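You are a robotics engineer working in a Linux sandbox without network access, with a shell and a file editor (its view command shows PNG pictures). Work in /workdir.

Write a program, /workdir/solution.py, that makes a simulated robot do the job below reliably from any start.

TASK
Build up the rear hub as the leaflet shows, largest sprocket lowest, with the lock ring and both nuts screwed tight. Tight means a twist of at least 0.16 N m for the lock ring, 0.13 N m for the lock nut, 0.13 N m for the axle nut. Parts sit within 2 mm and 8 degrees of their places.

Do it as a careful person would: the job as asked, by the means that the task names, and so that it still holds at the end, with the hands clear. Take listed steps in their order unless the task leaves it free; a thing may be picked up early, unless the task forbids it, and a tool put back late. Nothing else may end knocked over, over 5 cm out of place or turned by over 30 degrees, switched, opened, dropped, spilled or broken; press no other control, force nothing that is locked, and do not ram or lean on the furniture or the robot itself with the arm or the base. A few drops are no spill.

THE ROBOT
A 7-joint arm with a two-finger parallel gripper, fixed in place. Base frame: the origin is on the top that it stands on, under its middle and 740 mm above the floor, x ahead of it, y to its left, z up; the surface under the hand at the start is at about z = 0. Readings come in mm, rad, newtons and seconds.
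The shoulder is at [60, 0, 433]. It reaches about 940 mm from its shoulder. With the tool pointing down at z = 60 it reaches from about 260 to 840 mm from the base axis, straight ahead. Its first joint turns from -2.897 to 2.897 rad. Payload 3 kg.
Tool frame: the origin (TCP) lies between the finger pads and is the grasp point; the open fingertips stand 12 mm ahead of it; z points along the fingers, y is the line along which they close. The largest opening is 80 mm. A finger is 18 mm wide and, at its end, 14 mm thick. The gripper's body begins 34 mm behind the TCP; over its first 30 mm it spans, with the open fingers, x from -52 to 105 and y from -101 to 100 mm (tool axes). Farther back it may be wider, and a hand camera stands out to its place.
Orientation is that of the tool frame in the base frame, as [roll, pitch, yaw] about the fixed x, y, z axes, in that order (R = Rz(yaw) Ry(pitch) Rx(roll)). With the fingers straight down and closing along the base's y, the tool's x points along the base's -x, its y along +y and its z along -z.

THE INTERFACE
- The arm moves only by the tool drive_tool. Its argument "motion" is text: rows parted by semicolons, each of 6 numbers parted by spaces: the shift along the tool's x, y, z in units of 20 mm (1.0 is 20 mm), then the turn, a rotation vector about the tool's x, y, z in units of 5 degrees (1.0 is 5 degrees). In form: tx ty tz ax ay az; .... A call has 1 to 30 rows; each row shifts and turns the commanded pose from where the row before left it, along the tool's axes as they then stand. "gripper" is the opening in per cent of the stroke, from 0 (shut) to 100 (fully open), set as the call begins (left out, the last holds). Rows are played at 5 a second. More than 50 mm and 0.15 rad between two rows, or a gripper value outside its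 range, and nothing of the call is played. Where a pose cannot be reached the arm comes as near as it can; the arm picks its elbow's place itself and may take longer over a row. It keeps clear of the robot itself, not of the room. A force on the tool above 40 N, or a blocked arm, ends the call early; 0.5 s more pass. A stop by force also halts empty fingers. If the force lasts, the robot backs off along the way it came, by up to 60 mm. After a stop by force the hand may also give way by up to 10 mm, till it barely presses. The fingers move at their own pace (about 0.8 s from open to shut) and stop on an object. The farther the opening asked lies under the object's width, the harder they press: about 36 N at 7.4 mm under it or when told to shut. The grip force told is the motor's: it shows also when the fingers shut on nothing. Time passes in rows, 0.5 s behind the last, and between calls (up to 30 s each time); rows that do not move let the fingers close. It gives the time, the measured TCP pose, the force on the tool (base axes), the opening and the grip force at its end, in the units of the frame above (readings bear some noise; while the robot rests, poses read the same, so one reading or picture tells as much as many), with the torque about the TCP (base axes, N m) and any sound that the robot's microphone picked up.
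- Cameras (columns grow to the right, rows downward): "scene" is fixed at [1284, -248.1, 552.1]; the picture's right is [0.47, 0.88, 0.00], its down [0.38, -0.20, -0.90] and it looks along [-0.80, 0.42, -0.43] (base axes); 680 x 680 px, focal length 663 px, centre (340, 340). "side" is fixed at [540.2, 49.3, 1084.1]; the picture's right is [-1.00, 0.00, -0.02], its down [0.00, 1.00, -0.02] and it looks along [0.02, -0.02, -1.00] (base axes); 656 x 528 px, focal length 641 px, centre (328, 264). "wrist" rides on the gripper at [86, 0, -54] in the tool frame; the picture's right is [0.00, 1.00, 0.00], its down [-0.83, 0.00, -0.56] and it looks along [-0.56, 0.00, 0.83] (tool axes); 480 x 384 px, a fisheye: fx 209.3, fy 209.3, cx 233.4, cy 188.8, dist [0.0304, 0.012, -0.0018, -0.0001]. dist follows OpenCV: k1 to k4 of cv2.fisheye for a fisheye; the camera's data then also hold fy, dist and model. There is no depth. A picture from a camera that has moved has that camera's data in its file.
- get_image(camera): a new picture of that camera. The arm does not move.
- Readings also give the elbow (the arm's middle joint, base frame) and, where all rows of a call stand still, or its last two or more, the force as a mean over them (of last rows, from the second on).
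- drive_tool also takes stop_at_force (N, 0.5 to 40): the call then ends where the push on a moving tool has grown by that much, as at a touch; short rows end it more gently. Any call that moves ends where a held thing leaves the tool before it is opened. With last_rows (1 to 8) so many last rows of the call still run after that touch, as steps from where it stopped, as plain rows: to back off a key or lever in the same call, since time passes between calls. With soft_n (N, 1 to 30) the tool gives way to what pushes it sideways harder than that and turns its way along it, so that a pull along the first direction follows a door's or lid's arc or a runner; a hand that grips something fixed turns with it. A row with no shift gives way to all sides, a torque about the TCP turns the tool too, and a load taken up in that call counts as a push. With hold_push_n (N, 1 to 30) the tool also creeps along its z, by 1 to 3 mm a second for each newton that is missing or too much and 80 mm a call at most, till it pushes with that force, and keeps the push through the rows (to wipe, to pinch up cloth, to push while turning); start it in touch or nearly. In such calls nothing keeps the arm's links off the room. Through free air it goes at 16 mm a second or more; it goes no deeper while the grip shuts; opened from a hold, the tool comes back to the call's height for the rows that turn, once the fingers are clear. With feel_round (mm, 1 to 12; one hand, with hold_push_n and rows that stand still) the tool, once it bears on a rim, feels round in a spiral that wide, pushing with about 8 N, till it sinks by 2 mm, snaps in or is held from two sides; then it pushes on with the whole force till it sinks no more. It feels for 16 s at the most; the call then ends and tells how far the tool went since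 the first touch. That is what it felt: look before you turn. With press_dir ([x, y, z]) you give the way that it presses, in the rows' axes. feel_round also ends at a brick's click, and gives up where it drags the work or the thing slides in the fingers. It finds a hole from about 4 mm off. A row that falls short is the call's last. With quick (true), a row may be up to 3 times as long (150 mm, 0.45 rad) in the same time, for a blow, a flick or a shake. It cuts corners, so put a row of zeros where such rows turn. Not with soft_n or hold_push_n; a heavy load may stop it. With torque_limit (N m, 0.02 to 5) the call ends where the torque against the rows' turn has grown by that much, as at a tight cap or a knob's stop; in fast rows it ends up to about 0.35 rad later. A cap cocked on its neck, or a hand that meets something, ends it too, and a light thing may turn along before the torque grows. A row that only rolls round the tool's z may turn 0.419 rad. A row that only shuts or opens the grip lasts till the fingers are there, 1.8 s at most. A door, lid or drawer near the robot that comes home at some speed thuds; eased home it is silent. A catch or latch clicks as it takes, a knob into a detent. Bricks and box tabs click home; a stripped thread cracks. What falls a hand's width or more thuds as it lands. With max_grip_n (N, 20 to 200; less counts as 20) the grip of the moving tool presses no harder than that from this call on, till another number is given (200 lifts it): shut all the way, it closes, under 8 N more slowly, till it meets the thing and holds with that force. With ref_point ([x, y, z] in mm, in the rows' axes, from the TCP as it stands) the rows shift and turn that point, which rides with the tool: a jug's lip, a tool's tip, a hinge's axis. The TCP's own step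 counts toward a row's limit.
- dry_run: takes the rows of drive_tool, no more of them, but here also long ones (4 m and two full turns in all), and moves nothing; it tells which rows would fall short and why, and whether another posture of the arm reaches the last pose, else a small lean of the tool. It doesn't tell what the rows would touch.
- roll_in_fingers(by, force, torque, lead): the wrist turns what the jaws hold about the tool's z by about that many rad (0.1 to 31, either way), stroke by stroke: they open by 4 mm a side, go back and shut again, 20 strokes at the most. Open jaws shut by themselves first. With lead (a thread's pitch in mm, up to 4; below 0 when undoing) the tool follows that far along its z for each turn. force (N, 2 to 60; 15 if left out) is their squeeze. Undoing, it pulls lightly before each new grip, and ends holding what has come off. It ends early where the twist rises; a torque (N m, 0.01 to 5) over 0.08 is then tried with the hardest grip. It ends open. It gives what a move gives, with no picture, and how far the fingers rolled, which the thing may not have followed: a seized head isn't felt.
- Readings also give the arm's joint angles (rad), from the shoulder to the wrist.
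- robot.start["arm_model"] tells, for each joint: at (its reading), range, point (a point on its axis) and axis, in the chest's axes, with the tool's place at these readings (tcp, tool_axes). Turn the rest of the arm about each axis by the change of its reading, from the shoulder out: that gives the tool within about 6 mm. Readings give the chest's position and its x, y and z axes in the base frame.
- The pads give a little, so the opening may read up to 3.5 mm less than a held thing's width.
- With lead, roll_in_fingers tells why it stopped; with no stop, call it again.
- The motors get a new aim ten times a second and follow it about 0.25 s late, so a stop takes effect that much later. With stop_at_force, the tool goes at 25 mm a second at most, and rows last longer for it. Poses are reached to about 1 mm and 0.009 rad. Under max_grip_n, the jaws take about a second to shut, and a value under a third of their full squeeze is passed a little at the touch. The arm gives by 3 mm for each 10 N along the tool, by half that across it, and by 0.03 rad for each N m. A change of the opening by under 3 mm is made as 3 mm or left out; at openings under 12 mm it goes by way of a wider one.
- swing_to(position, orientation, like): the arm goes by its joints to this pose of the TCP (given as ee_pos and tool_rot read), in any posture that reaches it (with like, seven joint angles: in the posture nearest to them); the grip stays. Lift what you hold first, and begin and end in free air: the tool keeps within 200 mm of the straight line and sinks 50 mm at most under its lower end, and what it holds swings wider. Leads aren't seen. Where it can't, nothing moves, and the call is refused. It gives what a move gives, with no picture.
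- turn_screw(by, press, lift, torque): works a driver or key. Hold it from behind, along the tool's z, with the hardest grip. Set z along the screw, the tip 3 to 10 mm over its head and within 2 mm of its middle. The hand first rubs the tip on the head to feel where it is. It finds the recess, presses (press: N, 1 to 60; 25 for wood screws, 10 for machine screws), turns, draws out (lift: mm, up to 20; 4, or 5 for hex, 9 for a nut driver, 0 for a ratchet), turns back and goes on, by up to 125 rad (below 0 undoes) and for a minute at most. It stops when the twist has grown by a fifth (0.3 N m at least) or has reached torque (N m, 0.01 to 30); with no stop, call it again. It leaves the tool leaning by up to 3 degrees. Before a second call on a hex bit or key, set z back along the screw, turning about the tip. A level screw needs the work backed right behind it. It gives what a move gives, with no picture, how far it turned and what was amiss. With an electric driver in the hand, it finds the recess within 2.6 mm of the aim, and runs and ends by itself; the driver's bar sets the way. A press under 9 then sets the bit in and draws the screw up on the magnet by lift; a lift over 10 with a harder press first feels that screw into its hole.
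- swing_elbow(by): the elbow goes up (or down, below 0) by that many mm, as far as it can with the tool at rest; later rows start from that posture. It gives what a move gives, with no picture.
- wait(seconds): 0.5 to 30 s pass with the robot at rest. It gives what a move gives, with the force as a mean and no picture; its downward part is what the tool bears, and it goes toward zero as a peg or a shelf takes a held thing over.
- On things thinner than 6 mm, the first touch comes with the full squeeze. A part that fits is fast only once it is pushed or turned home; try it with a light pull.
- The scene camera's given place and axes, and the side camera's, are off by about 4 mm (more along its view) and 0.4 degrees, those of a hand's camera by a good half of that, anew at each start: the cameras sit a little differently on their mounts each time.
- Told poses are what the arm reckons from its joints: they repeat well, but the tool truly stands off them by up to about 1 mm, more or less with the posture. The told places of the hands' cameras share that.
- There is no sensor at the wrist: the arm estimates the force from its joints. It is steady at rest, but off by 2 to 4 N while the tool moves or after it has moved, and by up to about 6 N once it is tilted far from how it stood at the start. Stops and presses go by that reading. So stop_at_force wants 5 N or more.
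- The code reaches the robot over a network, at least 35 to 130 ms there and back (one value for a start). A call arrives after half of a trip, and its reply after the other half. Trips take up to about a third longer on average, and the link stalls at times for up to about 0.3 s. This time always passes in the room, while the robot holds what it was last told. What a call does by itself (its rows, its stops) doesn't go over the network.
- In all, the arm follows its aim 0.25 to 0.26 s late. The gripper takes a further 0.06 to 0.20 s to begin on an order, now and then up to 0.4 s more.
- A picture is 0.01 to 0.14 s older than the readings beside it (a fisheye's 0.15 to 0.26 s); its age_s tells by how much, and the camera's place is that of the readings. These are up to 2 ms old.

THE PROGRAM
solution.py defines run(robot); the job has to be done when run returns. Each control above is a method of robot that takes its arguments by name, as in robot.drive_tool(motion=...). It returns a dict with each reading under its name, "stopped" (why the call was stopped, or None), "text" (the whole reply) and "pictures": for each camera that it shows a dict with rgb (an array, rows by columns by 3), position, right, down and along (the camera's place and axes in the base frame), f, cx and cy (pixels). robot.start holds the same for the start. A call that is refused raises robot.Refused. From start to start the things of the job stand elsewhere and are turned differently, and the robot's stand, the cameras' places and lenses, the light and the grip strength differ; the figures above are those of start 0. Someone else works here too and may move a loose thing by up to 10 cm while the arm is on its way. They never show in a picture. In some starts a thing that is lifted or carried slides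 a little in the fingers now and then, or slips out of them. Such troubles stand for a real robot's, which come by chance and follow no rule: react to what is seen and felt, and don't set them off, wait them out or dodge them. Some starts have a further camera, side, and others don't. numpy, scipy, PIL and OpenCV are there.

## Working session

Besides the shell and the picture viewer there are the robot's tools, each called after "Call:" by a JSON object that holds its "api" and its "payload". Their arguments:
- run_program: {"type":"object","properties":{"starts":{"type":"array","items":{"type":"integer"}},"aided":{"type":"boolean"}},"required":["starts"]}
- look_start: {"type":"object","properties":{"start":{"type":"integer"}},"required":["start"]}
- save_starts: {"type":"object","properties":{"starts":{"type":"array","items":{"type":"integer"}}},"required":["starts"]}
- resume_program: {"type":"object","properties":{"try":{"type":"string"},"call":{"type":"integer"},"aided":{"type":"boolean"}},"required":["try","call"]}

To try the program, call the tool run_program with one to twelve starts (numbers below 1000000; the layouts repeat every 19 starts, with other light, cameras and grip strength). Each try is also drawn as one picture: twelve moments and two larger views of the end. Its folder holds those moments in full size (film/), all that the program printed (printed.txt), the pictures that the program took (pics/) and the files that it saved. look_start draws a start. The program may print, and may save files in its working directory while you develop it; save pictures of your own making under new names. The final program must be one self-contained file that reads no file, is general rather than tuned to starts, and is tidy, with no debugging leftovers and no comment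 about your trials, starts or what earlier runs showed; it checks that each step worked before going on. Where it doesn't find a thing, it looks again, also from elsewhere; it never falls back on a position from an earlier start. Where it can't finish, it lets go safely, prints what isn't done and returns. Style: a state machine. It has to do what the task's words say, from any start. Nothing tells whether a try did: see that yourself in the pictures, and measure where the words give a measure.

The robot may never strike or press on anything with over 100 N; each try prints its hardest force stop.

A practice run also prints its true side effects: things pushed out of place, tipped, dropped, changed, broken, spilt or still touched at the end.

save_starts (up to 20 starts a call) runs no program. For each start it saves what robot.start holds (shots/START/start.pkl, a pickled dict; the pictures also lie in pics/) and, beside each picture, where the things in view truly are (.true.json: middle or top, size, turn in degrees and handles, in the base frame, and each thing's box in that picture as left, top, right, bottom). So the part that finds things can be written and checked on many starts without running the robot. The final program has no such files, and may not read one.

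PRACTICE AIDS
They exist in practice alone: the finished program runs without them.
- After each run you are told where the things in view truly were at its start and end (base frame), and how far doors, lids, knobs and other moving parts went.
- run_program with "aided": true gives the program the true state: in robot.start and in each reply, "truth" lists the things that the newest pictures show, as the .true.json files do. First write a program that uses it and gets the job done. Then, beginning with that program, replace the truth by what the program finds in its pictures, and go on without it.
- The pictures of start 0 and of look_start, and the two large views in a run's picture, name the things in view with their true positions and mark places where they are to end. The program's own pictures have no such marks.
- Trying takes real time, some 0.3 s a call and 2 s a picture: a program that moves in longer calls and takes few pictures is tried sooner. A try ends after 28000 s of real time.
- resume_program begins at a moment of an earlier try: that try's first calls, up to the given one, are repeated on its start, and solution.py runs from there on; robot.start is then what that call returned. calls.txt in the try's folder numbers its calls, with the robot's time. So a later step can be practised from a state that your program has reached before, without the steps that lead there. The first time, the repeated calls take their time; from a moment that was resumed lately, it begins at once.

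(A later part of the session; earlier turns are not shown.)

Call:
{"api": "run_program", "payload": {"starts": [76,77,78,79,80,81,82,83,84,85,86,87], "aided": true}}

```text
start 76: the program ran to its end; ended at 174 s after 138 calls; force stops 0; side effects: none; picture: runs/022_start76/film.png
truly, at the start (base frame, mm): spoke guard middle [345.0, 170.0, 71.0], turned 0.0 degrees; twenty-eight tooth sprocket middle [315.0, 120.0, 67.0], turned 0.0 degrees; sprocket spacer middle [630.0, 153.0, 27.0], turned 0.0 degrees; twenty-four tooth sprocket middle [380.0, 73.0, 59.0], turned 0.0 degrees; sprocket spacer middle [705.0, 153.0, 27.0], turned 0.0 degrees; twenty-one tooth sprocket middle [295.0, 33.0, 53.0], turned 0.0 degrees; sprocket spacer middle [780.0, 153.0, 27.0], turned 0.0 degrees; eighteen tooth sprocket middle [390.0, -3.0, 47.0], turned 0.0 degrees; sprocket spacer middle [630.0, 78.0, 27.0], turned 0.0 degrees; sixteen tooth sprocket middle [295.0, -35.0, 43.0], turned 0.0 degrees; sprocket spacer middle [705.0, 78.0, 27.0], turned 0.0 degrees; fourteen tooth sprocket middle [390.0, -70.0, 39.0], turned 0.0 degrees; sprocket spacer middle [780.0, 78.0, 27.0], turned 0.0 degrees; twelve tooth sprocket middle [305.0, -85.0, 35.0], turned 0.0 degrees; dust seal middle [678.0, -110.0, 11.0], turned -9.0 degrees; axle sleeve middle [723.0, -114.0, 10.0], turned 45.0 degrees
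truly, at the end (base frame, mm): spoke guard middle [520.0, 75.0, 135.0], turned 43.0 degrees; twenty-eight tooth sprocket middle [315.0, 121.0, 67.0], turned 0.0 degrees; sprocket spacer middle [593.0, 128.0, 11.0], turned -3.0 degrees; twenty-four tooth sprocket middle [394.0, 56.0, 23.0], turned -7.0 degrees; sprocket spacer middle [705.0, 153.0, 27.0], turned 0.0 degrees; twenty-one tooth sprocket middle [296.0, 34.0, 53.0], turned 0.0 degrees; sprocket spacer middle [780.0, 153.0, 27.0], turned 0.0 degrees; eighteen tooth sprocket middle [390.0, -3.0, 47.0], turned 0.0 degrees; sprocket spacer middle [630.0, 78.0, 27.0], turned 0.0 degrees; sixteen tooth sprocket middle [295.0, -35.0, 43.0], turned 0.0 degrees; sprocket spacer middle [705.0, 78.0, 27.0], turned 0.0 degrees; fourteen tooth sprocket middle [390.0, -70.0, 39.0], turned 0.0 degrees; sprocket spacer middle [780.0, 78.0, 27.0], turned 0.0 degrees; twelve tooth sprocket middle [305.0, -85.0, 35.0], turned 0.0 degrees; dust seal middle [678.0, -110.0, 11.0], turned -9.0 degrees; axle sleeve middle [723.0, -114.0, 10.0], turned 46.0 degrees

start 77: the program ran to its end; ended at 75 s after 56 calls; force stops 0; side effects: none; picture: runs/022_start77/film.png
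truly, at the start (base frame, mm): spoke guard middle [345.0, 170.0, 71.0], turned 0.0 degrees; twenty-eight tooth sprocket middle [315.0, 120.0, 67.0], turned 0.0 degrees; sprocket spacer middle [630.0, 153.0, 27.0], turned 0.0 degrees; twenty-four tooth sprocket middle [380.0, 73.0, 59.0], turned 0.0 degrees; sprocket spacer middle [705.0, 153.0, 27.0], turned 0.0 degrees; twenty-one tooth sprocket middle [295.0, 33.0, 53.0], turned 0.0 degrees; sprocket spacer middle [780.0, 153.0, 27.0], turned 0.0 degrees; eighteen tooth sprocket middle [390.0, -3.0, 47.0], turned 0.0 degrees; sprocket spacer middle [630.0, 78.0, 27.0], turned 0.0 degrees; sixteen tooth sprocket middle [295.0, -35.0, 43.0], turned 0.0 degrees; sprocket spacer middle [705.0, 78.0, 27.0], turned 0.0 degrees; fourteen tooth sprocket middle [390.0, -70.0, 39.0], turned 0.0 degrees; sprocket spacer middle [780.0, 78.0, 27.0], turned 0.0 degrees; twelve tooth sprocket middle [305.0, -85.0, 35.0], turned 0.0 degrees; dust seal middle [688.0, 15.0, 13.0], turned -174.0 degrees; axle sleeve middle [775.0, 0.0, 15.0], turned 0.0 degrees
truly, at the end (base frame, mm): spoke guard middle [341.0, 87.0, 71.0], turned 7.0 degrees; twenty-eight tooth sprocket middle [318.0, 35.0, 67.0], turned 8.0 degrees; sprocket spacer middle [626.0, 110.0, 27.0], turned 7.0 degrees; twenty-four tooth sprocket middle [389.0, -3.0, 59.0], turned 8.0 degrees; sprocket spacer middle [701.0, 119.0, 27.0], turned 8.0 degrees; twenty-one tooth sprocket middle [310.0, -54.0, 53.0], turned 8.0 degrees; sprocket spacer middle [775.0, 130.0, 27.0], turned 8.0 degrees; eighteen tooth sprocket middle [409.0, -77.0, 47.0], turned 8.0 degrees; sprocket spacer middle [636.0, 35.0, 27.0], turned 8.0 degrees; sixteen tooth sprocket middle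 [319.0, -121.0, 43.0], turned 8.0 degrees; sprocket spacer middle [710.0, 45.0, 27.0], turned 8.0 degrees; fourteen tooth sprocket middle [417.0, -143.0, 39.0], turned 8.0 degrees; sprocket spacer middle [785.0, 55.0, 27.0], turned 8.0 degrees; twelve tooth sprocket middle [335.0, -169.0, 35.0], turned 8.0 degrees; dust seal middle [702.0, -20.0, 13.0], turned -167.0 degrees; axle sleeve middle [790.0, -23.0, 15.0], turned 8.0 degrees
ValueError: max() iterable argument is empty

start 78: the program ran to its end; ended at 171 s after 135 calls; force stops 0; side effects: none; picture: runs/022_start78/film.png
truly, at the start (base frame, mm): spoke guard middle [345.0, 170.0, 71.0], turned 0.0 degrees; twenty-eight tooth sprocket middle [315.0, 120.0, 67.0], turned 0.0 degrees; sprocket spacer middle [630.0, 153.0, 27.0], turned 0.0 degrees; twenty-four tooth sprocket middle [380.0, 73.0, 59.0], turned 0.0 degrees; sprocket spacer middle [705.0, 153.0, 27.0], turned 0.0 degrees; twenty-one tooth sprocket middle [295.0, 33.0, 53.0], turned 0.0 degrees; sprocket spacer middle [780.0, 153.0, 27.0], turned 0.0 degrees; eighteen tooth sprocket middle [390.0, -3.0, 47.0], turned 0.0 degrees; sprocket spacer middle [630.0, 78.0, 27.0], turned 0.0 degrees; sixteen tooth sprocket middle [295.0, -35.0, 43.0], turned 0.0 degrees; sprocket spacer middle [705.0, 78.0, 27.0], turned 0.0 degrees; fourteen tooth sprocket middle [390.0, -70.0, 39.0], turned 0.0 degrees; sprocket spacer middle [780.0, 78.0, 27.0], turned 0.0 degrees; twelve tooth sprocket middle [305.0, -85.0, 35.0], turned 0.0 degrees; dust seal middle [750.0, -115.0, 9.0], turned 169.0 degrees; axle sleeve middle [748.0, 95.0, 15.0], turned -16.0 degrees
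truly, at the end (base frame, mm): spoke guard middle [520.0, 75.0, 135.0], turned 61.0 degrees; twenty-eight tooth sprocket middle [319.0, 184.0, 22.0], turned 2.0 degrees; sprocket spacer middle [600.0, 129.0, 11.0], turned 2.0 degrees; twenty-four tooth sprocket middle [414.0, 28.0, 47.0], turned -21.0 degrees; sprocket spacer middle [705.0, 153.0, 27.0], turned 0.0 degrees; twenty-one tooth sprocket middle [314.0, 36.0, 22.0], turned -39.0 degrees; sprocket spacer middle [780.0, 153.0, 27.0], turned 0.0 degrees; eighteen tooth sprocket middle [390.0, -4.0, 47.0], turned 0.0 degrees; sprocket spacer middle [630.0, 78.0, 27.0], turned 0.0 degrees; sixteen tooth sprocket middle [295.0, -35.0, 43.0], turned 0.0 degrees; sprocket spacer middle [705.0, 78.0, 27.0], turned 0.0 degrees; fourteen tooth sprocket middle [390.0, -70.0, 39.0], turned 0.0 degrees; sprocket spacer middle [780.0, 78.0, 27.0], turned 0.0 degrees; twelve tooth sprocket middle [305.0, -85.0, 35.0], turned 0.0 degrees; dust seal middle [750.0, -115.0, 9.0], turned 169.0 degrees; axle sleeve middle [748.0, 95.0, 15.0], turned -16.0 degrees

start 79: the program ran to its end; ended at 254 s after 188 calls; force stops 2, the hardest at 54 N; side effects: none; picture: runs/022_start79/film.png
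truly, at the start (base frame, mm): spoke guard middle [345.0, 170.0, 71.0], turned 0.0 degrees; twenty-eight tooth sprocket middle [315.0, 120.0, 67.0], turned 0.0 degrees; sprocket spacer middle [630.0, 153.0, 27.0], turned 0.0 degrees; twenty-four tooth sprocket middle [380.0, 73.0, 59.0], turned 0.0 degrees; sprocket spacer middle [705.0, 153.0, 27.0], turned 0.0 degrees; twenty-one tooth sprocket middle [295.0, 33.0, 53.0], turned 0.0 degrees; sprocket spacer middle [780.0, 153.0, 27.0], turned 0.0 degrees; eighteen tooth sprocket middle [390.0, -3.0, 47.0], turned 0.0 degrees; sprocket spacer middle [630.0, 78.0, 27.0], turned 0.0 degrees; sixteen tooth sprocket middle [295.0, -35.0, 43.0], turned 0.0 degrees; sprocket spacer middle [705.0, 78.0, 27.0], turned 0.0 degrees; fourteen tooth sprocket middle [390.0, -70.0, 39.0], turned 0.0 degrees; sprocket spacer middle [780.0, 78.0, 27.0], turned 0.0 degrees; twelve tooth sprocket middle [305.0, -85.0, 35.0], turned 0.0 degrees; dust seal middle [674.0, -119.0, 4.0], turned -174.0 degrees; axle sleeve middle [527.0, -88.0, 15.0], turned -154.0 degrees
truly, at the end (base frame, mm): spoke guard middle [520.0, 75.0, 128.0], turned 41.0 degrees; twenty-eight tooth sprocket middle [520.0, 75.0, 130.0], turned 81.0 degrees; sprocket spacer middle [520.0, 75.0, 132.0], turned 0.0 degrees; twenty-four tooth sprocket middle [414.0, 29.0, 46.0], turned -5.0 degrees; sprocket spacer middle [665.0, 122.0, 11.0], turned 0.0 degrees; twenty-one tooth sprocket middle [294.0, -1.0, 51.0], turned -4.0 degrees; sprocket spacer middle [780.0, 153.0, 27.0], turned 0.0 degrees; eighteen tooth sprocket middle [390.0, -4.0, 47.0], turned 0.0 degrees; sprocket spacer middle [630.0, 78.0, 27.0], turned 0.0 degrees; sixteen tooth sprocket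 middle [295.0, -36.0, 43.0], turned 0.0 degrees; sprocket spacer middle [705.0, 78.0, 27.0], turned 0.0 degrees; fourteen tooth sprocket middle [390.0, -70.0, 39.0], turned 0.0 degrees; sprocket spacer middle [780.0, 78.0, 27.0], turned 0.0 degrees; twelve tooth sprocket middle [305.0, -85.0, 35.0], turned 0.0 degrees; dust seal middle [674.0, -119.0, 4.0], turned -174.0 degrees; axle sleeve middle [527.0, -88.0, 15.0], turned -154.0 degrees

start 80: the program ran to its end; ended at 95 s after 71 calls; force stops 0; side effects: none; picture: runs/022_start80/film.png
truly, at the start (base frame, mm): spoke guard middle [379.0, -619.0, 71.0], turned 135.0 degrees; twenty-eight tooth sprocket middle [435.0, -604.0, 67.0], turned 135.0 degrees; sprocket spacer middle [189.0, -405.0, 27.0], turned 135.0 degrees; twenty-four tooth sprocket middle [422.0, -525.0, 59.0], turned 135.0 degrees; sprocket spacer middle [136.0, -352.0, 27.0], turned 135.0 degrees; twenty-one tooth sprocket middle [511.0, -557.0, 53.0], turned 135.0 degrees; sprocket spacer middle [83.0, -299.0, 27.0], turned 135.0 degrees; eighteen tooth sprocket middle [469.0, -464.0, 47.0], turned 135.0 degrees; sprocket spacer middle [242.0, -352.0, 27.0], turned 135.0 degrees; sixteen tooth sprocket middle [559.0, -509.0, 43.0], turned 135.0 degrees; sprocket spacer middle [189.0, -299.0, 27.0], turned 135.0 degrees; fourteen tooth sprocket middle [516.0, -417.0, 39.0], turned 135.0 degrees; sprocket spacer middle [136.0, -246.0, 27.0], turned 135.0 degrees; twelve tooth sprocket middle [587.0, -466.0, 35.0], turned 135.0 degrees; dust seal middle [432.0, -279.0, 12.0], turned -26.0 degrees; axle sleeve middle [39.0, -293.0, 15.0], turned -175.0 degrees
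truly, at the end (base frame, mm): spoke guard middle [387.0, -519.0, 64.0], turned 100.0 degrees; twenty-eight tooth sprocket middle [435.0, -604.0, 67.0], turned 135.0 degrees; sprocket spacer middle [189.0, -405.0, 27.0], turned 135.0 degrees; twenty-four tooth sprocket middle [423.0, -524.0, 59.0], turned 135.0 degrees; sprocket spacer middle [136.0, -352.0, 27.0], turned 135.0 degrees; twenty-one tooth sprocket middle [511.0, -557.0, 53.0], turned 135.0 degrees; sprocket spacer middle [83.0, -299.0, 27.0], turned 135.0 degrees; eighteen tooth sprocket middle [469.0, -464.0, 47.0], turned 135.0 degrees; sprocket spacer middle [242.0, -352.0, 27.0], turned 135.0 degrees; sixteen tooth sprocket middle [559.0, -509.0, 43.0], turned 135.0 degrees; sprocket spacer middle [189.0, -299.0, 27.0], turned 135.0 degrees; fourteen tooth sprocket middle [516.0, -417.0, 39.0], turned 135.0 degrees; sprocket spacer middle [136.0, -246.0, 27.0], turned 135.0 degrees; twelve tooth sprocket middle [587.0, -466.0, 35.0], turned 135.0 degrees; dust seal middle [432.0, -279.0, 12.0], turned -26.0 degrees; axle sleeve middle [39.0, -293.0, 15.0], turned -175.0 degrees
ValueError: max() iterable argument is empty

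start 81: the program ran to its end; ended at 266 s after 199 calls; force stops 0; side effects: none; picture: runs/022_start81/film.png
truly, at the start (base frame, mm): spoke guard middle [343.0, -654.0, 71.0], turned 135.0 degrees; twenty-eight tooth sprocket middle [400.0, -640.0, 67.0], turned 135.0 degrees; sprocket spacer middle [154.0, -440.0, 27.0], turned 135.0 degrees; twenty-four tooth sprocket middle [387.0, -561.0, 59.0], turned 135.0 degrees; sprocket spacer middle [101.0, -387.0, 27.0], turned 135.0 degrees; twenty-one tooth sprocket middle [475.0, -592.0, 53.0], turned 135.0 degrees; sprocket spacer middle [48.0, -334.0, 27.0], turned 135.0 degrees; eighteen tooth sprocket middle [434.0, -500.0, 47.0], turned 135.0 degrees; sprocket spacer middle [207.0, -387.0, 27.0], turned 135.0 degrees; sixteen tooth sprocket middle [523.0, -544.0, 43.0], turned 135.0 degrees; sprocket spacer middle [154.0, -334.0, 27.0], turned 135.0 degrees; fourteen tooth sprocket middle [481.0, -452.0, 39.0], turned 135.0 degrees; sprocket spacer middle [101.0, -281.0, 27.0], turned 135.0 degrees; twelve tooth sprocket middle [552.0, -502.0, 35.0], turned 135.0 degrees; dust seal middle [209.0, -279.0, 13.0], turned 135.0 degrees; axle sleeve middle [429.0, -336.0, 6.0], turned -129.0 degrees
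truly, at the end (base frame, mm): spoke guard middle [287.0, -463.0, 128.0], turned -65.0 degrees; twenty-eight tooth sprocket middle [287.0, -463.0, 130.0], turned -66.0 degrees; sprocket spacer middle [287.0, -463.0, 132.0], turned 114.0 degrees; twenty-four tooth sprocket middle [388.0, -562.0, 59.0], turned 135.0 degrees; sprocket spacer middle [151.0, -404.0, 11.0], turned 134.0 degrees; twenty-one tooth sprocket middle [475.0, -592.0, 53.0], turned 135.0 degrees; sprocket spacer middle [48.0, -334.0, 27.0], turned 135.0 degrees; eighteen tooth sprocket middle [456.0, -476.0, 42.0], turned 131.0 degrees; sprocket spacer middle [207.0, -387.0, 27.0], turned 135.0 degrees; sixteen tooth sprocket middle [523.0, -544.0, 43.0], turned 135.0 degrees; sprocket spacer middle [154.0, -334.0, 27.0], turned 135.0 degrees; fourteen tooth sprocket middle [482.0, -452.0, 39.0], turned 135.0 degrees; sprocket spacer middle [101.0, -281.0, 27.0], turned 135.0 degrees; twelve tooth sprocket middle [552.0, -502.0, 35.0], turned 135.0 degrees; dust seal middle [209.0, -279.0, 13.0], turned 135.0 degrees; axle sleeve middle [429.0, -336.0, 6.0], turned -129.0 degrees

start 82: the program ran to its end; ended at 181 s after 137 calls; force stops 0; side effects: none; picture: runs/022_start82/film.png
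truly, at the start (base frame, mm): spoke guard middle [655.0, -220.0, 71.0], turned -180.0 degrees; twenty-eight tooth sprocket middle [685.0, -170.0, 67.0], turned -180.0 degrees; sprocket spacer middle [370.0, -203.0, 27.0], turned -180.0 degrees; twenty-four tooth sprocket middle [620.0, -123.0, 59.0], turned -180.0 degrees; sprocket spacer middle [295.0, -203.0, 27.0], turned -180.0 degrees; twenty-one tooth sprocket middle [705.0, -83.0, 53.0], turned -180.0 degrees; sprocket spacer middle [220.0, -203.0, 27.0], turned -180.0 degrees; eighteen tooth sprocket middle [610.0, -47.0, 47.0], turned -180.0 degrees; sprocket spacer middle [370.0, -128.0, 27.0], turned -180.0 degrees; sixteen tooth sprocket middle [705.0, -15.0, 43.0], turned 180.0 degrees; sprocket spacer middle [295.0, -128.0, 27.0], turned -180.0 degrees; fourteen tooth sprocket middle [610.0, 20.0, 39.0], turned -180.0 degrees; sprocket spacer middle [220.0, -128.0, 27.0], turned -180.0 degrees; twelve tooth sprocket middle [695.0, 35.0, 35.0], turned -180.0 degrees; dust seal middle [403.0, 42.0, 13.0], turned 92.0 degrees; axle sleeve middle [168.0, -230.0, 8.0], turned -92.0 degrees
truly, at the end (base frame, mm): spoke guard middle [480.0, -125.0, 128.0], turned -19.0 degrees; twenty-eight tooth sprocket middle [686.0, -170.0, 67.0], turned -180.0 degrees; sprocket spacer middle [400.0, -179.0, 11.0], turned 177.0 degrees; twenty-four tooth sprocket middle [604.0, -113.0, 24.0], turned -166.0 degrees; sprocket spacer middle [295.0, -203.0, 27.0], turned -180.0 degrees; twenty-one tooth sprocket middle [706.0, -84.0, 53.0], turned -180.0 degrees; sprocket spacer middle [220.0, -203.0, 27.0], turned -180.0 degrees; eighteen tooth sprocket middle [610.0, -47.0, 47.0], turned -180.0 degrees; sprocket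 spacer middle [370.0, -128.0, 27.0], turned -180.0 degrees; sixteen tooth sprocket middle [705.0, -15.0, 43.0], turned -180.0 degrees; sprocket spacer middle [295.0, -128.0, 27.0], turned -180.0 degrees; fourteen tooth sprocket middle [610.0, 20.0, 39.0], turned -180.0 degrees; sprocket spacer middle [220.0, -128.0, 27.0], turned -180.0 degrees; twelve tooth sprocket middle [695.0, 35.0, 35.0], turned -180.0 degrees; dust seal middle [403.0, 42.0, 13.0], turned 92.0 degrees; axle sleeve middle [168.0, -230.0, 8.0], turned -92.0 degrees

start 83: the program ran to its end; ended at 267 s after 186 calls; force stops 0; side effects: none; picture: runs/022_start83/film.png
truly, at the start (base frame, mm): spoke guard middle [379.0, -619.0, 71.0], turned 135.0 degrees; twenty-eight tooth sprocket middle [435.0, -604.0, 67.0], turned 135.0 degrees; sprocket spacer middle [189.0, -405.0, 27.0], turned 135.0 degrees; twenty-four tooth sprocket middle [422.0, -525.0, 59.0], turned 135.0 degrees; sprocket spacer middle [136.0, -352.0, 27.0], turned 135.0 degrees; twenty-one tooth sprocket middle [511.0, -557.0, 53.0], turned 135.0 degrees; sprocket spacer middle [83.0, -299.0, 27.0], turned 135.0 degrees; eighteen tooth sprocket middle [469.0, -464.0, 47.0], turned 135.0 degrees; sprocket spacer middle [242.0, -352.0, 27.0], turned 135.0 degrees; sixteen tooth sprocket middle [559.0, -509.0, 43.0], turned 135.0 degrees; sprocket spacer middle [189.0, -299.0, 27.0], turned 135.0 degrees; fourteen tooth sprocket middle [516.0, -417.0, 39.0], turned 135.0 degrees; sprocket spacer middle [136.0, -246.0, 27.0], turned 135.0 degrees; twelve tooth sprocket middle [587.0, -466.0, 35.0], turned 135.0 degrees; dust seal middle [70.0, -213.0, 4.0], turned -148.0 degrees; axle sleeve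 middle [476.0, -363.0, 15.0], turned 23.0 degrees
truly, at the end (base frame, mm): spoke guard middle [323.0, -428.0, 128.0], turned -66.0 degrees; twenty-eight tooth sprocket middle [323.0, -428.0, 130.0], turned -66.0 degrees; sprocket spacer middle [323.0, -428.0, 132.0], turned 134.0 degrees; twenty-four tooth sprocket middle [422.0, -527.0, 59.0], turned 135.0 degrees; sprocket spacer middle [198.0, -377.0, 21.0], turned 137.0 degrees; twenty-one tooth sprocket middle [495.0, -581.0, 21.0], turned 115.0 degrees; sprocket spacer middle [83.0, -299.0, 27.0], turned 135.0 degrees; eighteen tooth sprocket middle [492.0, -440.0, 42.0], turned 131.0 degrees; sprocket spacer middle [242.0, -352.0, 27.0], turned 135.0 degrees; sixteen tooth sprocket middle [559.0, -509.0, 43.0], turned 135.0 degrees; sprocket spacer middle [189.0, -299.0, 27.0], turned 135.0 degrees; fourteen tooth sprocket middle [517.0, -417.0, 39.0], turned 135.0 degrees; sprocket spacer middle [136.0, -246.0, 27.0], turned 135.0 degrees; twelve tooth sprocket middle [587.0, -467.0, 35.0], turned 135.0 degrees; dust seal middle [70.0, -213.0, 4.0], turned -148.0 degrees; axle sleeve middle [476.0, -363.0, 15.0], turned 23.0 degrees

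start 84: the program ran to its end; ended at 471 s after 336 calls; force stops 0; side effects: none; picture: runs/022_start84/film.png
truly, at the start (base frame, mm): spoke guard middle [414.0, -583.0, 71.0], turned 135.0 degrees; twenty-eight tooth sprocket middle [470.0, -569.0, 67.0], turned 135.0 degrees; sprocket spacer middle [224.0, -370.0, 27.0], turned 135.0 degrees; twenty-four tooth sprocket middle [458.0, -490.0, 59.0], turned 135.0 degrees; sprocket spacer middle [171.0, -317.0, 27.0], turned 135.0 degrees; twenty-one tooth sprocket middle [546.0, -522.0, 53.0], turned 135.0 degrees; sprocket spacer middle [118.0, -264.0, 27.0], turned 135.0 degrees; eighteen tooth sprocket middle [504.0, -429.0, 47.0], turned 135.0 degrees; sprocket spacer middle [277.0, -317.0, 27.0], turned 135.0 degrees; sixteen tooth sprocket middle [594.0, -474.0, 43.0], turned 135.0 degrees; sprocket spacer middle [224.0, -264.0, 27.0], turned 135.0 degrees; fourteen tooth sprocket middle [552.0, -382.0, 39.0], turned 135.0 degrees; sprocket spacer middle [171.0, -211.0, 27.0], turned 135.0 degrees; twelve tooth sprocket middle [622.0, -431.0, 35.0], turned 135.0 degrees; dust seal middle [406.0, -181.0, 11.0], turned -130.0 degrees; axle sleeve middle [451.0, -223.0, 9.0], turned 134.0 degrees
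truly, at the end (base frame, mm): spoke guard middle [358.0, -392.0, 128.0], turned -68.0 degrees; twenty-eight tooth sprocket middle [358.0, -392.0, 130.0], turned -66.0 degrees; sprocket spacer middle [358.0, -392.0, 132.0], turned 135.0 degrees; twenty-four tooth sprocket middle [358.0, -392.0, 135.0], turned -65.0 degrees; sprocket spacer middle [358.0, -392.0, 137.0], turned 134.0 degrees; twenty-one tooth sprocket middle [358.0, -392.0, 140.0], turned -65.0 degrees; sprocket spacer middle [358.0, -392.0, 142.0], turned 135.0 degrees; eighteen tooth sprocket middle [464.0, -471.0, 22.0], turned 134.0 degrees; sprocket spacer middle [296.0, -332.0, 21.0], turned 133.0 degrees; sixteen tooth sprocket middle [452.0, -446.0, 21.0], turned 134.0 degrees; sprocket spacer middle [224.0, -264.0, 27.0], turned 135.0 degrees; fourteen tooth sprocket middle [586.0, -348.0, 7.0], turned 128.0 degrees; sprocket spacer middle [171.0, -211.0, 27.0], turned 135.0 degrees; twelve tooth sprocket middle [622.0, -431.0, 35.0], turned 135.0 degrees; dust seal middle [406.0, -181.0, 11.0], turned -129.0 degrees; axle sleeve middle [451.0, -223.0, 9.0], turned 134.0 degrees

start 85: the program ran to its end; ended at 103 s after 85 calls; force stops 0; side effects: none; picture: runs/022_start85/film.png
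truly, at the start (base frame, mm): spoke guard middle [345.0, 170.0, 71.0], turned 0.0 degrees; twenty-eight tooth sprocket middle [315.0, 120.0, 67.0], turned 0.0 degrees; sprocket spacer middle [630.0, 153.0, 27.0], turned 0.0 degrees; twenty-four tooth sprocket middle [380.0, 73.0, 59.0], turned 0.0 degrees; sprocket spacer middle [705.0, 153.0, 27.0], turned 0.0 degrees; twenty-one tooth sprocket middle [295.0, 33.0, 53.0], turned 0.0 degrees; sprocket spacer middle [780.0, 153.0, 27.0], turned 0.0 degrees; eighteen tooth sprocket middle [390.0, -3.0, 47.0], turned 0.0 degrees; sprocket spacer middle [630.0, 78.0, 27.0], turned 0.0 degrees; sixteen tooth sprocket middle [295.0, -35.0, 43.0], turned 0.0 degrees; sprocket spacer middle [705.0, 78.0, 27.0], turned 0.0 degrees; fourteen tooth sprocket middle [390.0, -70.0, 39.0], turned 0.0 degrees; sprocket spacer middle [780.0, 78.0, 27.0], turned 0.0 degrees; twelve tooth sprocket middle [305.0, -85.0, 35.0], turned 0.0 degrees; dust seal middle [550.0, -111.0, 10.0], turned -27.0 degrees; axle sleeve middle [798.0, -103.0, 15.0], turned 89.0 degrees
truly, at the end (base frame, mm): spoke guard middle [344.0, 172.0, 71.0], turned 0.0 degrees; twenty-eight tooth sprocket middle [316.0, 122.0, 67.0], turned 0.0 degrees; sprocket spacer middle [630.0, 153.0, 27.0], turned 0.0 degrees; twenty-four tooth sprocket middle [388.0, 51.0, 26.0], turned -11.0 degrees; sprocket spacer middle [705.0, 153.0, 27.0], turned 0.0 degrees; twenty-one tooth sprocket middle [295.0, 32.0, 53.0], turned 0.0 degrees; sprocket spacer middle [780.0, 153.0, 27.0], turned 0.0 degrees; eighteen tooth sprocket middle [390.0, -4.0, 47.0], turned 0.0 degrees; sprocket spacer middle [630.0, 78.0, 27.0], turned 0.0 degrees; sixteen tooth sprocket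 middle [295.0, -35.0, 43.0], turned 0.0 degrees; sprocket spacer middle [705.0, 78.0, 27.0], turned 0.0 degrees; fourteen tooth sprocket middle [390.0, -70.0, 39.0], turned 0.0 degrees; sprocket spacer middle [780.0, 78.0, 27.0], turned 0.0 degrees; twelve tooth sprocket middle [305.0, -85.0, 35.0], turned 0.0 degrees; dust seal middle [550.0, -111.0, 10.0], turned -27.0 degrees; axle sleeve middle [798.0, -103.0, 15.0], turned 89.0 degrees
ValueError: max() iterable argument is empty

start 86: the program ran to its end; ended at 654 s after 358 calls; force stops 0; side effects: none; picture: runs/022_start86/film.png
truly, at the start (base frame, mm): spoke guard middle [654.0, 343.0, 71.0], turned -135.0 degrees; twenty-eight tooth sprocket middle [640.0, 399.0, 67.0], turned -135.0 degrees; sprocket spacer middle [441.0, 153.0, 27.0], turned -135.0 degrees; twenty-four tooth sprocket middle [561.0, 387.0, 59.0], turned -135.0 degrees; sprocket spacer middle [388.0, 100.0, 27.0], turned -135.0 degrees; twenty-one tooth sprocket middle [593.0, 475.0, 53.0], turned -135.0 degrees; sprocket spacer middle [334.0, 47.0, 27.0], turned -135.0 degrees; eighteen tooth sprocket middle [500.0, 433.0, 47.0], turned -135.0 degrees; sprocket spacer middle [388.0, 206.0, 27.0], turned -135.0 degrees; sixteen tooth sprocket middle [545.0, 523.0, 43.0], turned -135.0 degrees; sprocket spacer middle [334.0, 153.0, 27.0], turned -135.0 degrees; fourteen tooth sprocket middle [453.0, 481.0, 39.0], turned -135.0 degrees; sprocket spacer middle [281.0, 100.0, 27.0], turned -135.0 degrees; twelve tooth sprocket middle [502.0, 551.0, 35.0], turned -135.0 degrees; dust seal middle [302.0, 211.0, 13.0], turned -54.0 degrees; axle sleeve middle [267.0, 310.0, 15.0], turned -134.0 degrees
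truly, at the end (base frame, mm): spoke guard middle [464.0, 287.0, 128.0], turned 25.0 degrees; twenty-eight tooth sprocket middle [464.0, 287.0, 130.0], turned 24.0 degrees; sprocket spacer middle [464.0, 286.0, 132.0], turned -135.0 degrees; twenty-four tooth sprocket middle [464.0, 287.0, 135.0], turned 24.0 degrees; sprocket spacer middle [463.0, 287.0, 137.0], turned -133.0 degrees; twenty-one tooth sprocket middle [463.0, 293.0, 158.0], turned 24.0 degrees; sprocket spacer middle [335.0, 47.0, 27.0], turned -135.0 degrees; eighteen tooth sprocket middle [500.0, 433.0, 47.0], turned -135.0 degrees; sprocket spacer middle [388.0, 206.0, 27.0], turned -135.0 degrees; sixteen tooth sprocket middle [545.0, 523.0, 43.0], turned -135.0 degrees; sprocket spacer middle [335.0, 153.0, 27.0], turned -135.0 degrees; fourteen tooth sprocket middle [453.0, 481.0, 39.0], turned -135.0 degrees; sprocket spacer middle [282.0, 100.0, 27.0], turned -135.0 degrees; twelve tooth sprocket middle [502.0, 551.0, 35.0], turned -135.0 degrees; dust seal middle [302.0, 211.0, 13.0], turned -54.0 degrees; axle sleeve middle [268.0, 310.0, 15.0], turned -134.0 degrees
Not done (None): 21 tooth sprocket, spacer 3
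TypeError: 'NoneType' object is not callable

start 87: the program ran to its end; ended at 103 s after 84 calls; force stops 0; side effects: none; picture: runs/022_start87/film.png
truly, at the start (base frame, mm): spoke guard middle [654.0, 343.0, 71.0], turned -135.0 degrees; twenty-eight tooth sprocket middle [640.0, 399.0, 67.0], turned -135.0 degrees; sprocket spacer middle [441.0, 153.0, 27.0], turned -135.0 degrees; twenty-four tooth sprocket middle [561.0, 387.0, 59.0], turned -135.0 degrees; sprocket spacer middle [388.0, 100.0, 27.0], turned -135.0 degrees; twenty-one tooth sprocket middle [593.0, 475.0, 53.0], turned -135.0 degrees; sprocket spacer middle [334.0, 47.0, 27.0], turned -135.0 degrees; eighteen tooth sprocket middle [500.0, 433.0, 47.0], turned -135.0 degrees; sprocket spacer middle [388.0, 206.0, 27.0], turned -135.0 degrees; sixteen tooth sprocket middle [545.0, 523.0, 43.0], turned -135.0 degrees; sprocket spacer middle [334.0, 153.0, 27.0], turned -135.0 degrees; fourteen tooth sprocket middle [453.0, 481.0, 39.0], turned -135.0 degrees; sprocket spacer middle [281.0, 100.0, 27.0], turned -135.0 degrees; twelve tooth sprocket middle [502.0, 551.0, 35.0], turned -135.0 degrees; dust seal middle [329.0, 233.0, 13.0], turned -48.0 degrees; axle sleeve middle [388.0, 399.0, 15.0], turned -125.0 degrees
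truly, at the end (base frame, mm): spoke guard middle [701.0, 520.0, 7.0], turned 54.0 degrees; twenty-eight tooth sprocket middle [691.0, 324.0, 17.0], turned -42.0 degrees; sprocket spacer middle [441.0, 153.0, 27.0], turned -135.0 degrees; twenty-four tooth sprocket middle [561.0, 387.0, 59.0], turned -135.0 degrees; sprocket spacer middle [388.0, 100.0, 27.0], turned -135.0 degrees; twenty-one tooth sprocket middle [593.0, 475.0, 53.0], turned -135.0 degrees; sprocket spacer middle [334.0, 47.0, 27.0], turned -135.0 degrees; eighteen tooth sprocket middle [500.0, 433.0, 47.0], turned -135.0 degrees; sprocket spacer middle [388.0, 206.0, 27.0], turned -135.0 degrees; sixteen tooth sprocket middle [545.0, 523.0, 43.0], turned -135.0 degrees; sprocket spacer middle [334.0, 153.0, 27.0], turned -135.0 degrees; fourteen tooth sprocket middle [453.0, 481.0, 39.0], turned -135.0 degrees; sprocket spacer middle [281.0, 100.0, 27.0], turned -135.0 degrees; twelve tooth sprocket middle [502.0, 552.0, 35.0], turned -135.0 degrees; dust seal middle [329.0, 233.0, 13.0], turned -48.0 degrees; axle sleeve middle [388.0, 399.0, 15.0], turned -125.0 degrees
ValueError: max() iterable argument is empty
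```

```bash
cd /workdir && grep -h "DROP" runs/022_*/log.txt | cut -c8-190; echo; cut -c1-200 runs/022_start77/log.txt | head -14; echo; sed -n '/thread_plate/,/next_part/p' runs/022_start76/log.txt | cut -c1-220 | head -30
```

```text
c71 DROP 28 tooth sprocket lift from [-205.   44.  146.] home [-205.   45.   67.] -> ['[-205.   46.   67.] t88'] pics 15 
c92 DROP 24 tooth sprocket lift from [-140.   -3.  147.] home [-140.   -2.   59.] -> ['[-126.  -19.   23.] t164'] pics 21 
c117 DROP 21 tooth sprocket lift from [-225.  -44.  106.] home [-225.  -42.   53.] -> ['[-224.  -41.   53.] t88'] pics 27 
c138 DROP spacer 1 route from [ 71.  51. 185.] home [110.  78.  26.] -> ['[73. 53. 11.] t0'] pics 32 
c38 DROP spoke guard lift from [-175.   94.  118.] home [-175.   95.   71.] -> ['[-179.  107.   83.] t78'] pics 9 
c46 DROPFAIL 28 tooth sprocket the 28 tooth sprocket is not where it was 
c54 DROPFAIL 24 tooth sprocket the 24 tooth sprocket is not where it was 
c65 DROP 28 tooth sprocket lift from [-205.   45.  139.] home [-205.   45.   67.] -> ['[-200.  109.   22.] t21'] pics 15 
c87 DROP 24 tooth sprocket route from [-114.   -6.  173.] home [-140.   -2.   59.] -> ['[-115.  -45.   47.] t133'] pics 21 
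c113 DROP 21 tooth sprocket route from [-170.  -36.  172.] home [-225.  -42.   53.] -> ['[-206.  -39.   22.] t164'] pics 27 
c135 DROP spacer 1 route from [ 79.  57. 180.] home [110.  78.  26.] -> ['[80. 54. 11.] t0'] pics 32 
c125 DROP 24 tooth sprocket route from [-114.   -7.  173.] home [-140.   -2.   59.] -> ['[-109.  -45.   46.] t133'] pics 26 
c148 DROP 21 tooth sprocket lift from [-225.  -43.  102.] home [-225.  -42.   53.] -> ['[-226.  -77.   51.] t142'] pics 32 
c158 DROPFAIL 18 tooth sprocket the arm was stopped: stopped in row 2: the force on the tool passed its limit at 40 N (the readings are from after the stop); the commanded pose is now
c188 DROP spacer 2 route from [144.  62. 176.] home [185.  78.  26.] -> ['[145.  47.  11.] t0'] pics 38 
c38 DROP spoke guard route from [-88.  36. 189.] home [-175.   95.   71.] -> ['[-111.   16.   65.] t116'] pics 9 
c58 DROP 28 tooth sprocket lift from [-204.   45.  144.] home [-205.   45.   67.] -> ['[-205.   46.   67.] t90'] pics 15 
c69 DROPFAIL 24 tooth sprocket the fingers have missed the 24 tooth sprocket 
c133 DROP 24 tooth sprocket lift from [-139.   -2.  127.] home [-140.   -2.   59.] -> ['[-141.   -2.   59.] t90'] pics 26 
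c152 DROP 21 tooth sprocket lift from [-225.  -42.  120.] home [-225.  -42.   53.] -> ['[-224.  -42.   53.] t90'] pics 32 
c178 DROP 18 tooth sprocket lift from [-130.  -77.  120.] home [-130.  -78.   47.] -> ['[-129. -110.   42.] t154'] pics 37 
c199 DROP spacer 2 route from [135.  56. 180.] home [185.  78.  26.] -> ['[138.  53.  11.] t0'] pics 42 
c64 DROP 28 tooth sprocket lift from [-205.   45.  137.] home [-205.   45.   67.] -> ['[-206.   45.   67.] t90'] pics 15 
c87 DROP 24 tooth sprocket route from [-108.   -7.  174.] home [-140.   -2.   59.] -> ['[-124.  -12.   24.] t16'] pics 21 
c106 DROP 21 tooth sprocket lift from [-224.  -43.  105.] home [-225.  -42.   53.] -> ['[-226.  -41.   53.] t88'] pics 27 
c137 DROP spacer 1 route from [ 59.  43. 191.] home [110.  78.  26.] -> ['[80. 55. 11.] t0'] pics 32 
c123 DROPFAIL 24 tooth sprocket the arm was stopped: stopped in row 4: the held thing left the tool; the commanded pose is now the measured one 
c143 DROP 21 tooth sprocket lift from [-225.  -43.   95.] home [-225.  -42.   53.] -> ['[-231.  -16.   21.] t14'] pics 28 
c166 DROP 18 tooth sprocket lift from [-130.  -79.  130.] home [-130.  -78.   47.] -> ['[-128. -112.   42.] t154'] pics 33 
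c186 DROP spacer 2 route from [123.  53. 183.] home [185.  78.  26.] -> ['[123.  52.  21.] t30'] pics 38 
c266 DROP 18 tooth sprocket lift from [-129.  -79.  125.] home [-130.  -78.   47.] -> ['[-131.  -37.   26.] t0'] pics 48 
c291 DROP 16 tooth sprocket route from [-107.  -54.  195.] home [-225. -110.   43.] -> ['[-104.  -27.   22.] t19'] pics 53 
c313 DROP 14 tooth sprocket lift from [-129. -146.  141.] home [-130. -145.   39.] -> ['[-129. -194.    7.] t168'] pics 58 
c336 DROP spacer 4 route from [ 89.   2. 176.] home [110.   3.  26.] -> ['[86.  1. 21.] t32'] pics 63 
c37 DROP spoke guard lift from [-176.   94.  142.] home [-175.   95.   71.] -> ['[-176.   93.   71.] t91'] pics 9 
c64 DROP 28 tooth sprocket lift from [-205.   43.  158.] home [-205.   45.   67.] -> ['[-204.   46.   67.] t88'] pics 15 
c85 DROP 24 tooth sprocket lift from [-141.   -2.  154.] home [-140.   -2.   59.] -> ['[-132.  -25.   26.] t180'] pics 21 
c36 DROP spoke guard route from [-81.  32. 192.] home [-175.   95.   71.] -> ['[-320.    8.    8.] t174'] pics 9 
c59 DROP 28 tooth sprocket route from [-169.   33.  178.] home [-205.   45.   67.] -> ['[-170.   14.   63.] t113'] pics 15 
c84 DROP 24 tooth sprocket lift from [-138.   -4.  122.] home [-140.   -2.   59.] -> ['[-141.   -2.   59.] t90'] pics 21 

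   0.0 c0 == survey  real 0 cpu 1 
   2.9 c2   pic 1 wrist  db [0. 0. 0.] 
   2.9 c2 board x[ 5.51  1.81  0.   -0.42] err[0.1  0.09 0.01 0.07] score 0.50 sup 567  #1
   2.9 c2 == calibrate  real 4 cpu 2 
  10.5 c6   pic 2 wrist  db [ 0.1   0.16 -0.2 ] 
  12.3 c8   pic 3 wrist  db [-0.01  0.21  0.3 ] 
  14.1 c10   pic 4 wrist  db [ 0.35 -0.14  0.01] 
  15.8 c12   pic 5 wrist  db [ 0.61  0.31 -0.07] 
  15.8 c12 calibration x[ 3.85  1.98 -0.    0.41  0.53  1.57  1.31 -0.29  0.29  0.29] err[0.03 0.04 0.2  0.23 0.35 0.15 0.2  0.03 0.13 0.19] score 0.62 sup 2917  #2
  15.8 c12 leaflet x[ 8.62 19.24  4.33 -0.32] err[0.14 0.23 0.09 0.15] score 0.87 sup 354  #3
  15.8 c13   pic 6 scene  
  15.8 c13 == fetch spoke guard real 28 cpu 7 
  15.8 c13 == pinch_plate spoke guard real 28 cpu 7 
  25.6 c17   pic 7 wrist TRUE-guess [-0.39  0.22  0.  ] z 71 yaw 0 (guess -0.0) tilt 90 db [ 0.45  0.31 -0.09] 

  32.2 c23 == thread_plate spoke guard real 33 cpu 7 
  46.5 c32   pic 8 wrist TRUE-guess [-0.18  0.61 -0.  ] z 222 yaw 40 (guess 40.0) tilt 0 db [ 0.4   0.28 -0.12] 
  47.8 c34   pic 9 wrist TRUE-guess [ 0.32  0.41 -0.  ] z 222 yaw 40 (guess 40.0) tilt 0 db [ 0.2   0.58 -0.22] 
  47.8 c34 hub x[-0.23 -0.93  0.33  0.28] err[0.04 0.12 0.1  0.16] score 0.58 sup 702  #5
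  49.7 c36   pic 10 wrist TRUE-guess [-0.48  1.11 -0.  ] z 169 yaw 40 (guess 40.0) tilt 0 db [ 0.1  -0.02 -0.42] 
  49.7 c36 hub x[0.09 0.12 0.49 0.05] err[0.04 0.09 0.07 0.12] score 0.55 sup 990  #6
  52.0 c37 settle [0.19 0.12 0.51] 0.28 
  54.6 c38    -> False [ -0.12   0.34 148.21] low 150 [2.5, -0.5, 3.2] 
  60.6 c42 tap False 17.60 
  61.8 c43 == check_seat spoke guard real 69 cpu 9 
  61.8 c44   pic 11 wrist TRUE-guess [-0.1   0.96 -0.49] z 128 yaw 41 (guess 0.2) tilt 0 db [ 0.2   0.27 -0.43] 
  61.8 c44 hub x[ 0.43  1.09  0.35 -0.11] err[0.08 0.17 0.13 0.21] score 0.59 sup 274  #7
  61.8 c44 seat x[-0.18  0.04 -3.41  0.01 -0.11  0.49] err[0.23 0.19 0.14 0.13 0.13 0.28] score 0.73 sup 212 [0.73 0.73 0.38 0.25 0.17 0.16 0.12 0.13 0.13 0.15 0.14 0.15 0.19]  #8
  61.8 c44 == count_in spoke guard real 72 cpu 10 
  61.8 c45   pic 12 scene TRUE-guess [-0.52 -0.14 -0.35] z 128 yaw 41 (guess 40.1) tilt 0 
  61.8 c45 == fetch 28 tooth sprocket real 73 cpu 10 
  61.8 c45 == pinch_plate 28 tooth sprocket real 73 cpu 10 
  71.6 c51   pic 13 wrist TRUE-guess [-0.31 -0.17 -0.32] z 67 yaw 0 (guess -0.1) tilt 90 db [-0.05  0.31  0.12] 
  73.0 c53   pic 14 wrist TRUE-guess [-0.31 -0.17 -0.32] z 67 yaw 0 (guess -0.1) tilt 90 db [-0.05  0.41  0.02] 
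  73.0 c53 28 tooth sprocket x[ 0.16 -1.12  0.69 -0.15  0.2   0.14] err[0.12 0.08 0.05 0.08 0.07 0.13] score 0.45 sup 501  #9
  76.2 c55 settle [-0.06  0.65  0.01] 0.21 
  77.9 c56 settle [-0.16 -0.45  0.01] 0.30 
  79.7 c57 settle [-0.26 -0.25 -0.09] 0.30 
  81.5 c58 settle [ 0.04 -0.15 -0.49] 0.43 
  82.9 c59 gripped 1.70 33.00 [ 0.44  0.12 51.89] 
  88.8 c64   pic 15 wrist TRUE-guess [-205.52   45.86  -63.25] z 67 yaw 0 (guess 0.1) tilt 88 db [ 0.18  0.32 -0.27] 
  90.6 c66   pic 16 wrist TRUE-guess [-205.52   45.86  -63.25] z 67 yaw 0 (guess 0.1) tilt 88 db [ 0.16  0.42 -0.21] 
  95.3 c70   pic 17 wrist TRUE-guess [-205.52   45.86  -63.25] z 67 yaw 0 (guess 0.1) tilt 88 db [ 0.22  0.23 -0.09] 
  95.3 c71   pic 18 scene TRUE-guess [-205.52   45.86  -63.25] z 67 yaw 0 (guess 0.1) tilt 88 
  95.3 c71 DROP 28 tooth sprocket lift from [-205.   44.  146.] home [-205.   45.   67.] -> ['[-205.   46.   67.] t88'] pics 15 
```

```bash
cd /workdir && sed -n '/pinch_plate 21/,$p' runs/022_start86/log.txt | grep -v settle | cut -c1-190 | head -70
```

```text
 236.2 c168 == pinch_plate 21 tooth sprocket real 270 cpu 26 
 240.2 c170   pic 34 wrist TRUE-guess [-0.56  0.68 -0.19] z 53 yaw -135 (guess -135.3) tilt 90 db [-0.31 -0.1  -0.3 ] 
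 241.6 c172   pic 35 wrist TRUE-guess [-0.56  0.68 -0.19] z 53 yaw -135 (guess -135.3) tilt 90 db [-0.11 -0.05  0.07] 
 241.6 c172 21 tooth sprocket x[ 0.16 -0.49  1.03  0.11  0.07  0.08] err[0.1  0.09 0.05 0.11 0.09 0.17] score 0.42 sup 462  #38
 249.5 c177 gripped 1.60 22.20 [ 0.44  0.25 42.28] 
 251.0 c178 == thread_plate 21 tooth sprocket real 280 cpu 27 
 260.9 c186   pic 36 wrist TRUE-guess [ 0.32 -1.69 -0.59] z 222 yaw 23 (guess 23.5) tilt 0 db [-0.04  0.27 -0.26] 
 262.1 c188   pic 37 wrist TRUE-guess [ 4.02 -2.99 -0.69] z 222 yaw 26 (guess 23.5) tilt 0 db [-0.04  0.17 -0.26] 
 262.1 c188 hub x[-0.88 -0.33  0.76 -0.06] err[0.11 0.09 0.12 0.25] score 0.52 sup 346  #39
 264.1 c190   pic 38 wrist TRUE-guess [ 3.92 -3.59 -0.09] z 169 yaw 26 (guess 23.5) tilt 0 db [-0.04  0.07 -0.26] 
 264.1 c190 hub x[ 0.05 -0.09  0.78 -0.02] err[0.09 0.07 0.09 0.17] score 0.50 sup 544  #40
 271.7 c195     drive_tool stopped in row 5: the force on the tool changed by as much as was asked; the commanded pose now lies on the row's line, as far along as the tool got []  
 273.2 c195    -> True [ -0.37   0.67 161.  ] low 155.40 [2.6, -1.7, 0.9] 
 279.2 c196    wiggle [ -0.21  -0.32 161.08] [1.3, -2.2, 4.3] 1.60 
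 279.2 c197     drive_tool stopped in row 4: the force on the tool changed by as much as was asked; the commanded pose now lies on the row's line, as far along as the tool got []  
 280.6 c197    -> True [ -0.12  -0.32 161.08] low 155.40 [0.4, -2.9, 2.9] 
 286.5 c198    wiggle [ -0.55   0.22 160.93] [2.0, -2.4, 4.8] 1.60 
 286.5 c199     drive_tool stopped in row 4: the force on the tool changed by as much as was asked; the commanded pose now lies on the row's line, as far along as the tool got []  
 288.0 c199    -> True [ -0.64   0.09 161.17] low 155.40 [0.5, -2.2, 3.2] 
 293.9 c200    wiggle [ -0.43   0.31 161.15] [2.5, -2.1, 4.4] 1.60 
 293.9 c201     drive_tool stopped in row 4: the force on the tool changed by as much as was asked; the commanded pose now lies on the row's line, as far along as the tool got []  
 295.3 c201    -> True [ -0.35   0.31 161.12] low 155.40 [1.5, -1.7, 2.7] 
 301.2 c202    wiggle [ -0.6   -0.27 161.1 ] [2.5, -0.9, 3.4] 1.60 
 301.2 c203     drive_tool stopped in row 4: the force on the tool changed by as much as was asked; the commanded pose now lies on the row's line, as far along as the tool got []  
 302.6 c203    -> True [ -0.48  -0.44 161.19] low 155.40 [0.7, -1.7, 2.5] 
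 308.6 c204    wiggle [  0.09  -0.59 160.91] [1.3, -1.0, 5.7] 1.60 
 308.6 c205     drive_tool stopped in row 4: the force on the tool changed by as much as was asked; the commanded pose now lies on the row's line, as far along as the tool got []  
 310.1 c205    -> True [  0.02  -0.63 161.01] low 155.40 [0.7, -0.3, 4.6] 
 316.0 c206    wiggle [ -0.44  -0.8  160.81] [2.4, -1.8, 6.2] 1.60 
 316.0 c207     drive_tool stopped in row 4: the force on the tool changed by as much as was asked; the commanded pose now lies on the row's line, as far along as the tool got []  
 317.4 c207    -> True [ -0.47  -0.75 160.81] low 155.40 [1.1, -1.0, 4.9] 
 323.4 c208    wiggle [ -0.09  -0.72 160.78] [2.4, -1.9, 4.4] 1.60 
 323.4 c209     drive_tool stopped in row 4: the force on the tool changed by as much as was asked; the commanded pose now lies on the row's line, as far along as the tool got []  
 324.7 c209    -> True [ -0.12  -0.81 160.91] low 155.40 [2.8, -1.2, 3.2] 
 324.7 c209 TROUBLE the 21 tooth sprocket does not go on 
 324.7 c209 == recover 21 tooth sprocket real 402 cpu 29 
 327.6 c211 == carry 21 tooth sprocket real 406 cpu 29 
 327.6 c211 == thread_plate 21 tooth sprocket real 406 cpu 29 
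 331.1 c215   pic 39 wrist TRUE-guess [ 3.86 -2.77 -0.07] z 223 yaw 26 (guess 23.4) tilt 0 db [-0.32  0.34 -0.21] 
 332.3 c217   pic 40 wrist TRUE-guess [ 3.76 -2.78 -1.06] z 222 yaw 26 (guess 23.4) tilt 0 db [-0.22  0.24 -0.49] 
 332.3 c217 hub x[-0.1   0.32  0.83 -0.15] err[0.11 0.09 0.11 0.24] score 0.53 sup 347  #41
 334.3 c219   pic 41 wrist TRUE-guess [ 3.74 -3.15 -0.46] z 169 yaw 26 (guess 23.3) tilt 0 db [-0.08  0.17 -0.15] 
 334.3 c219 hub x[ 0.04 -0.14  0.81  0.11] err[0.09 0.07 0.09 0.17] score 0.49 sup 544  #42
 338.4 c222     drive_tool stopped in row 5: the force on the tool changed by as much as was asked; the commanded pose now lies on the row's line, as far along as the tool got []  
 340.0 c222    -> True [ -0.3    0.38 161.16] low 155.40 [0.8, -2.2, 1.2] 
 346.0 c223    wiggle [ -0.46   0.63 160.96] [3.1, -2.1, 3.4] 1.60 
 346.0 c224     drive_tool stopped in row 5: the force on the tool changed by as much as was asked; the commanded pose now lies on the row's line, as far along as the tool got []  
 347.5 c224    -> True [ -0.46   0.63 161.06] low 155.40 [3.1, -1.2, 1.8] 
 353.5 c225    wiggle [ -0.94   0.47 160.95] [2.1, -1.8, 4.6] 1.60 
 353.5 c226     drive_tool stopped in row 4: the force on the tool changed by as much as was asked; the commanded pose now lies on the row's line, as far along as the tool got []  
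 354.9 c226    -> True [ -0.94   0.47 160.96] low 155.40 [1.8, -1.9, 3.7] 
 360.8 c227    wiggle [ -0.87   0.51 160.8 ] [-0.6, -1.1, 3.2] 1.60 
 360.8 c228     drive_tool stopped in row 4: the force on the tool changed by as much as was asked; the commanded pose now lies on the row's line, as far along as the tool got []  
 362.2 c228    -> True [ -0.87   0.51 160.96] low 155.40 [-2.0, -1.4, 3.2] 
 368.1 c229    wiggle [ -0.37   0.34 160.75] [1.0, -2.7, 3.2] 1.60 
 368.1 c230     drive_tool stopped in row 4: the force on the tool changed by as much as was asked; the commanded pose now lies on the row's line, as far along as the tool got []  
 369.5 c230    -> True [ -0.3    0.42 160.8 ] low 155.40 [-0.5, -2.1, 2.2] 
 375.4 c231    wiggle [ -0.23   0.17 160.68] [2.5, -0.6, 4.0] 1.60 
 375.4 c232     drive_tool stopped in row 4: the force on the tool changed by as much as was asked; the commanded pose now lies on the row's line, as far along as the tool got []  
 376.8 c232    -> True [ -0.23   0.17 160.73] low 155.40 [1.1, -0.9, 2.9] 
 383.0 c233    wiggle [ -0.    -0.17 160.66] [-0.2, -1.2, 4.6] 1.60 
 383.0 c234     drive_tool stopped in row 4: the force on the tool changed by as much as was asked; the commanded pose now lies on the row's line, as far along as the tool got []  
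 384.2 c234    -> True [ -0.    -0.14 160.86] low 155.40 [0.2, -1.0, 4.2] 
 390.2 c235    wiggle [ -0.47  -0.2  160.63] [2.5, -1.9, 4.7] 1.60 
 390.2 c236     drive_tool stopped in row 4: the force on the tool changed by as much as was asked; the commanded pose now lies on the row's line, as far along as the tool got []  
 391.6 c236    -> True [ -0.5   -0.15 160.69] low 155.40 [1.5, -1.9, 4.2] 
 391.6 c236 TROUBLE the 21 tooth sprocket does not go on 
 391.6 c236 == recover 21 tooth sprocket real 523 cpu 31 
 394.6 c238 == carry 21 tooth sprocket real 527 cpu 31 
 394.6 c238 == thread_plate 21 tooth sprocket real 527 cpu 31 
```

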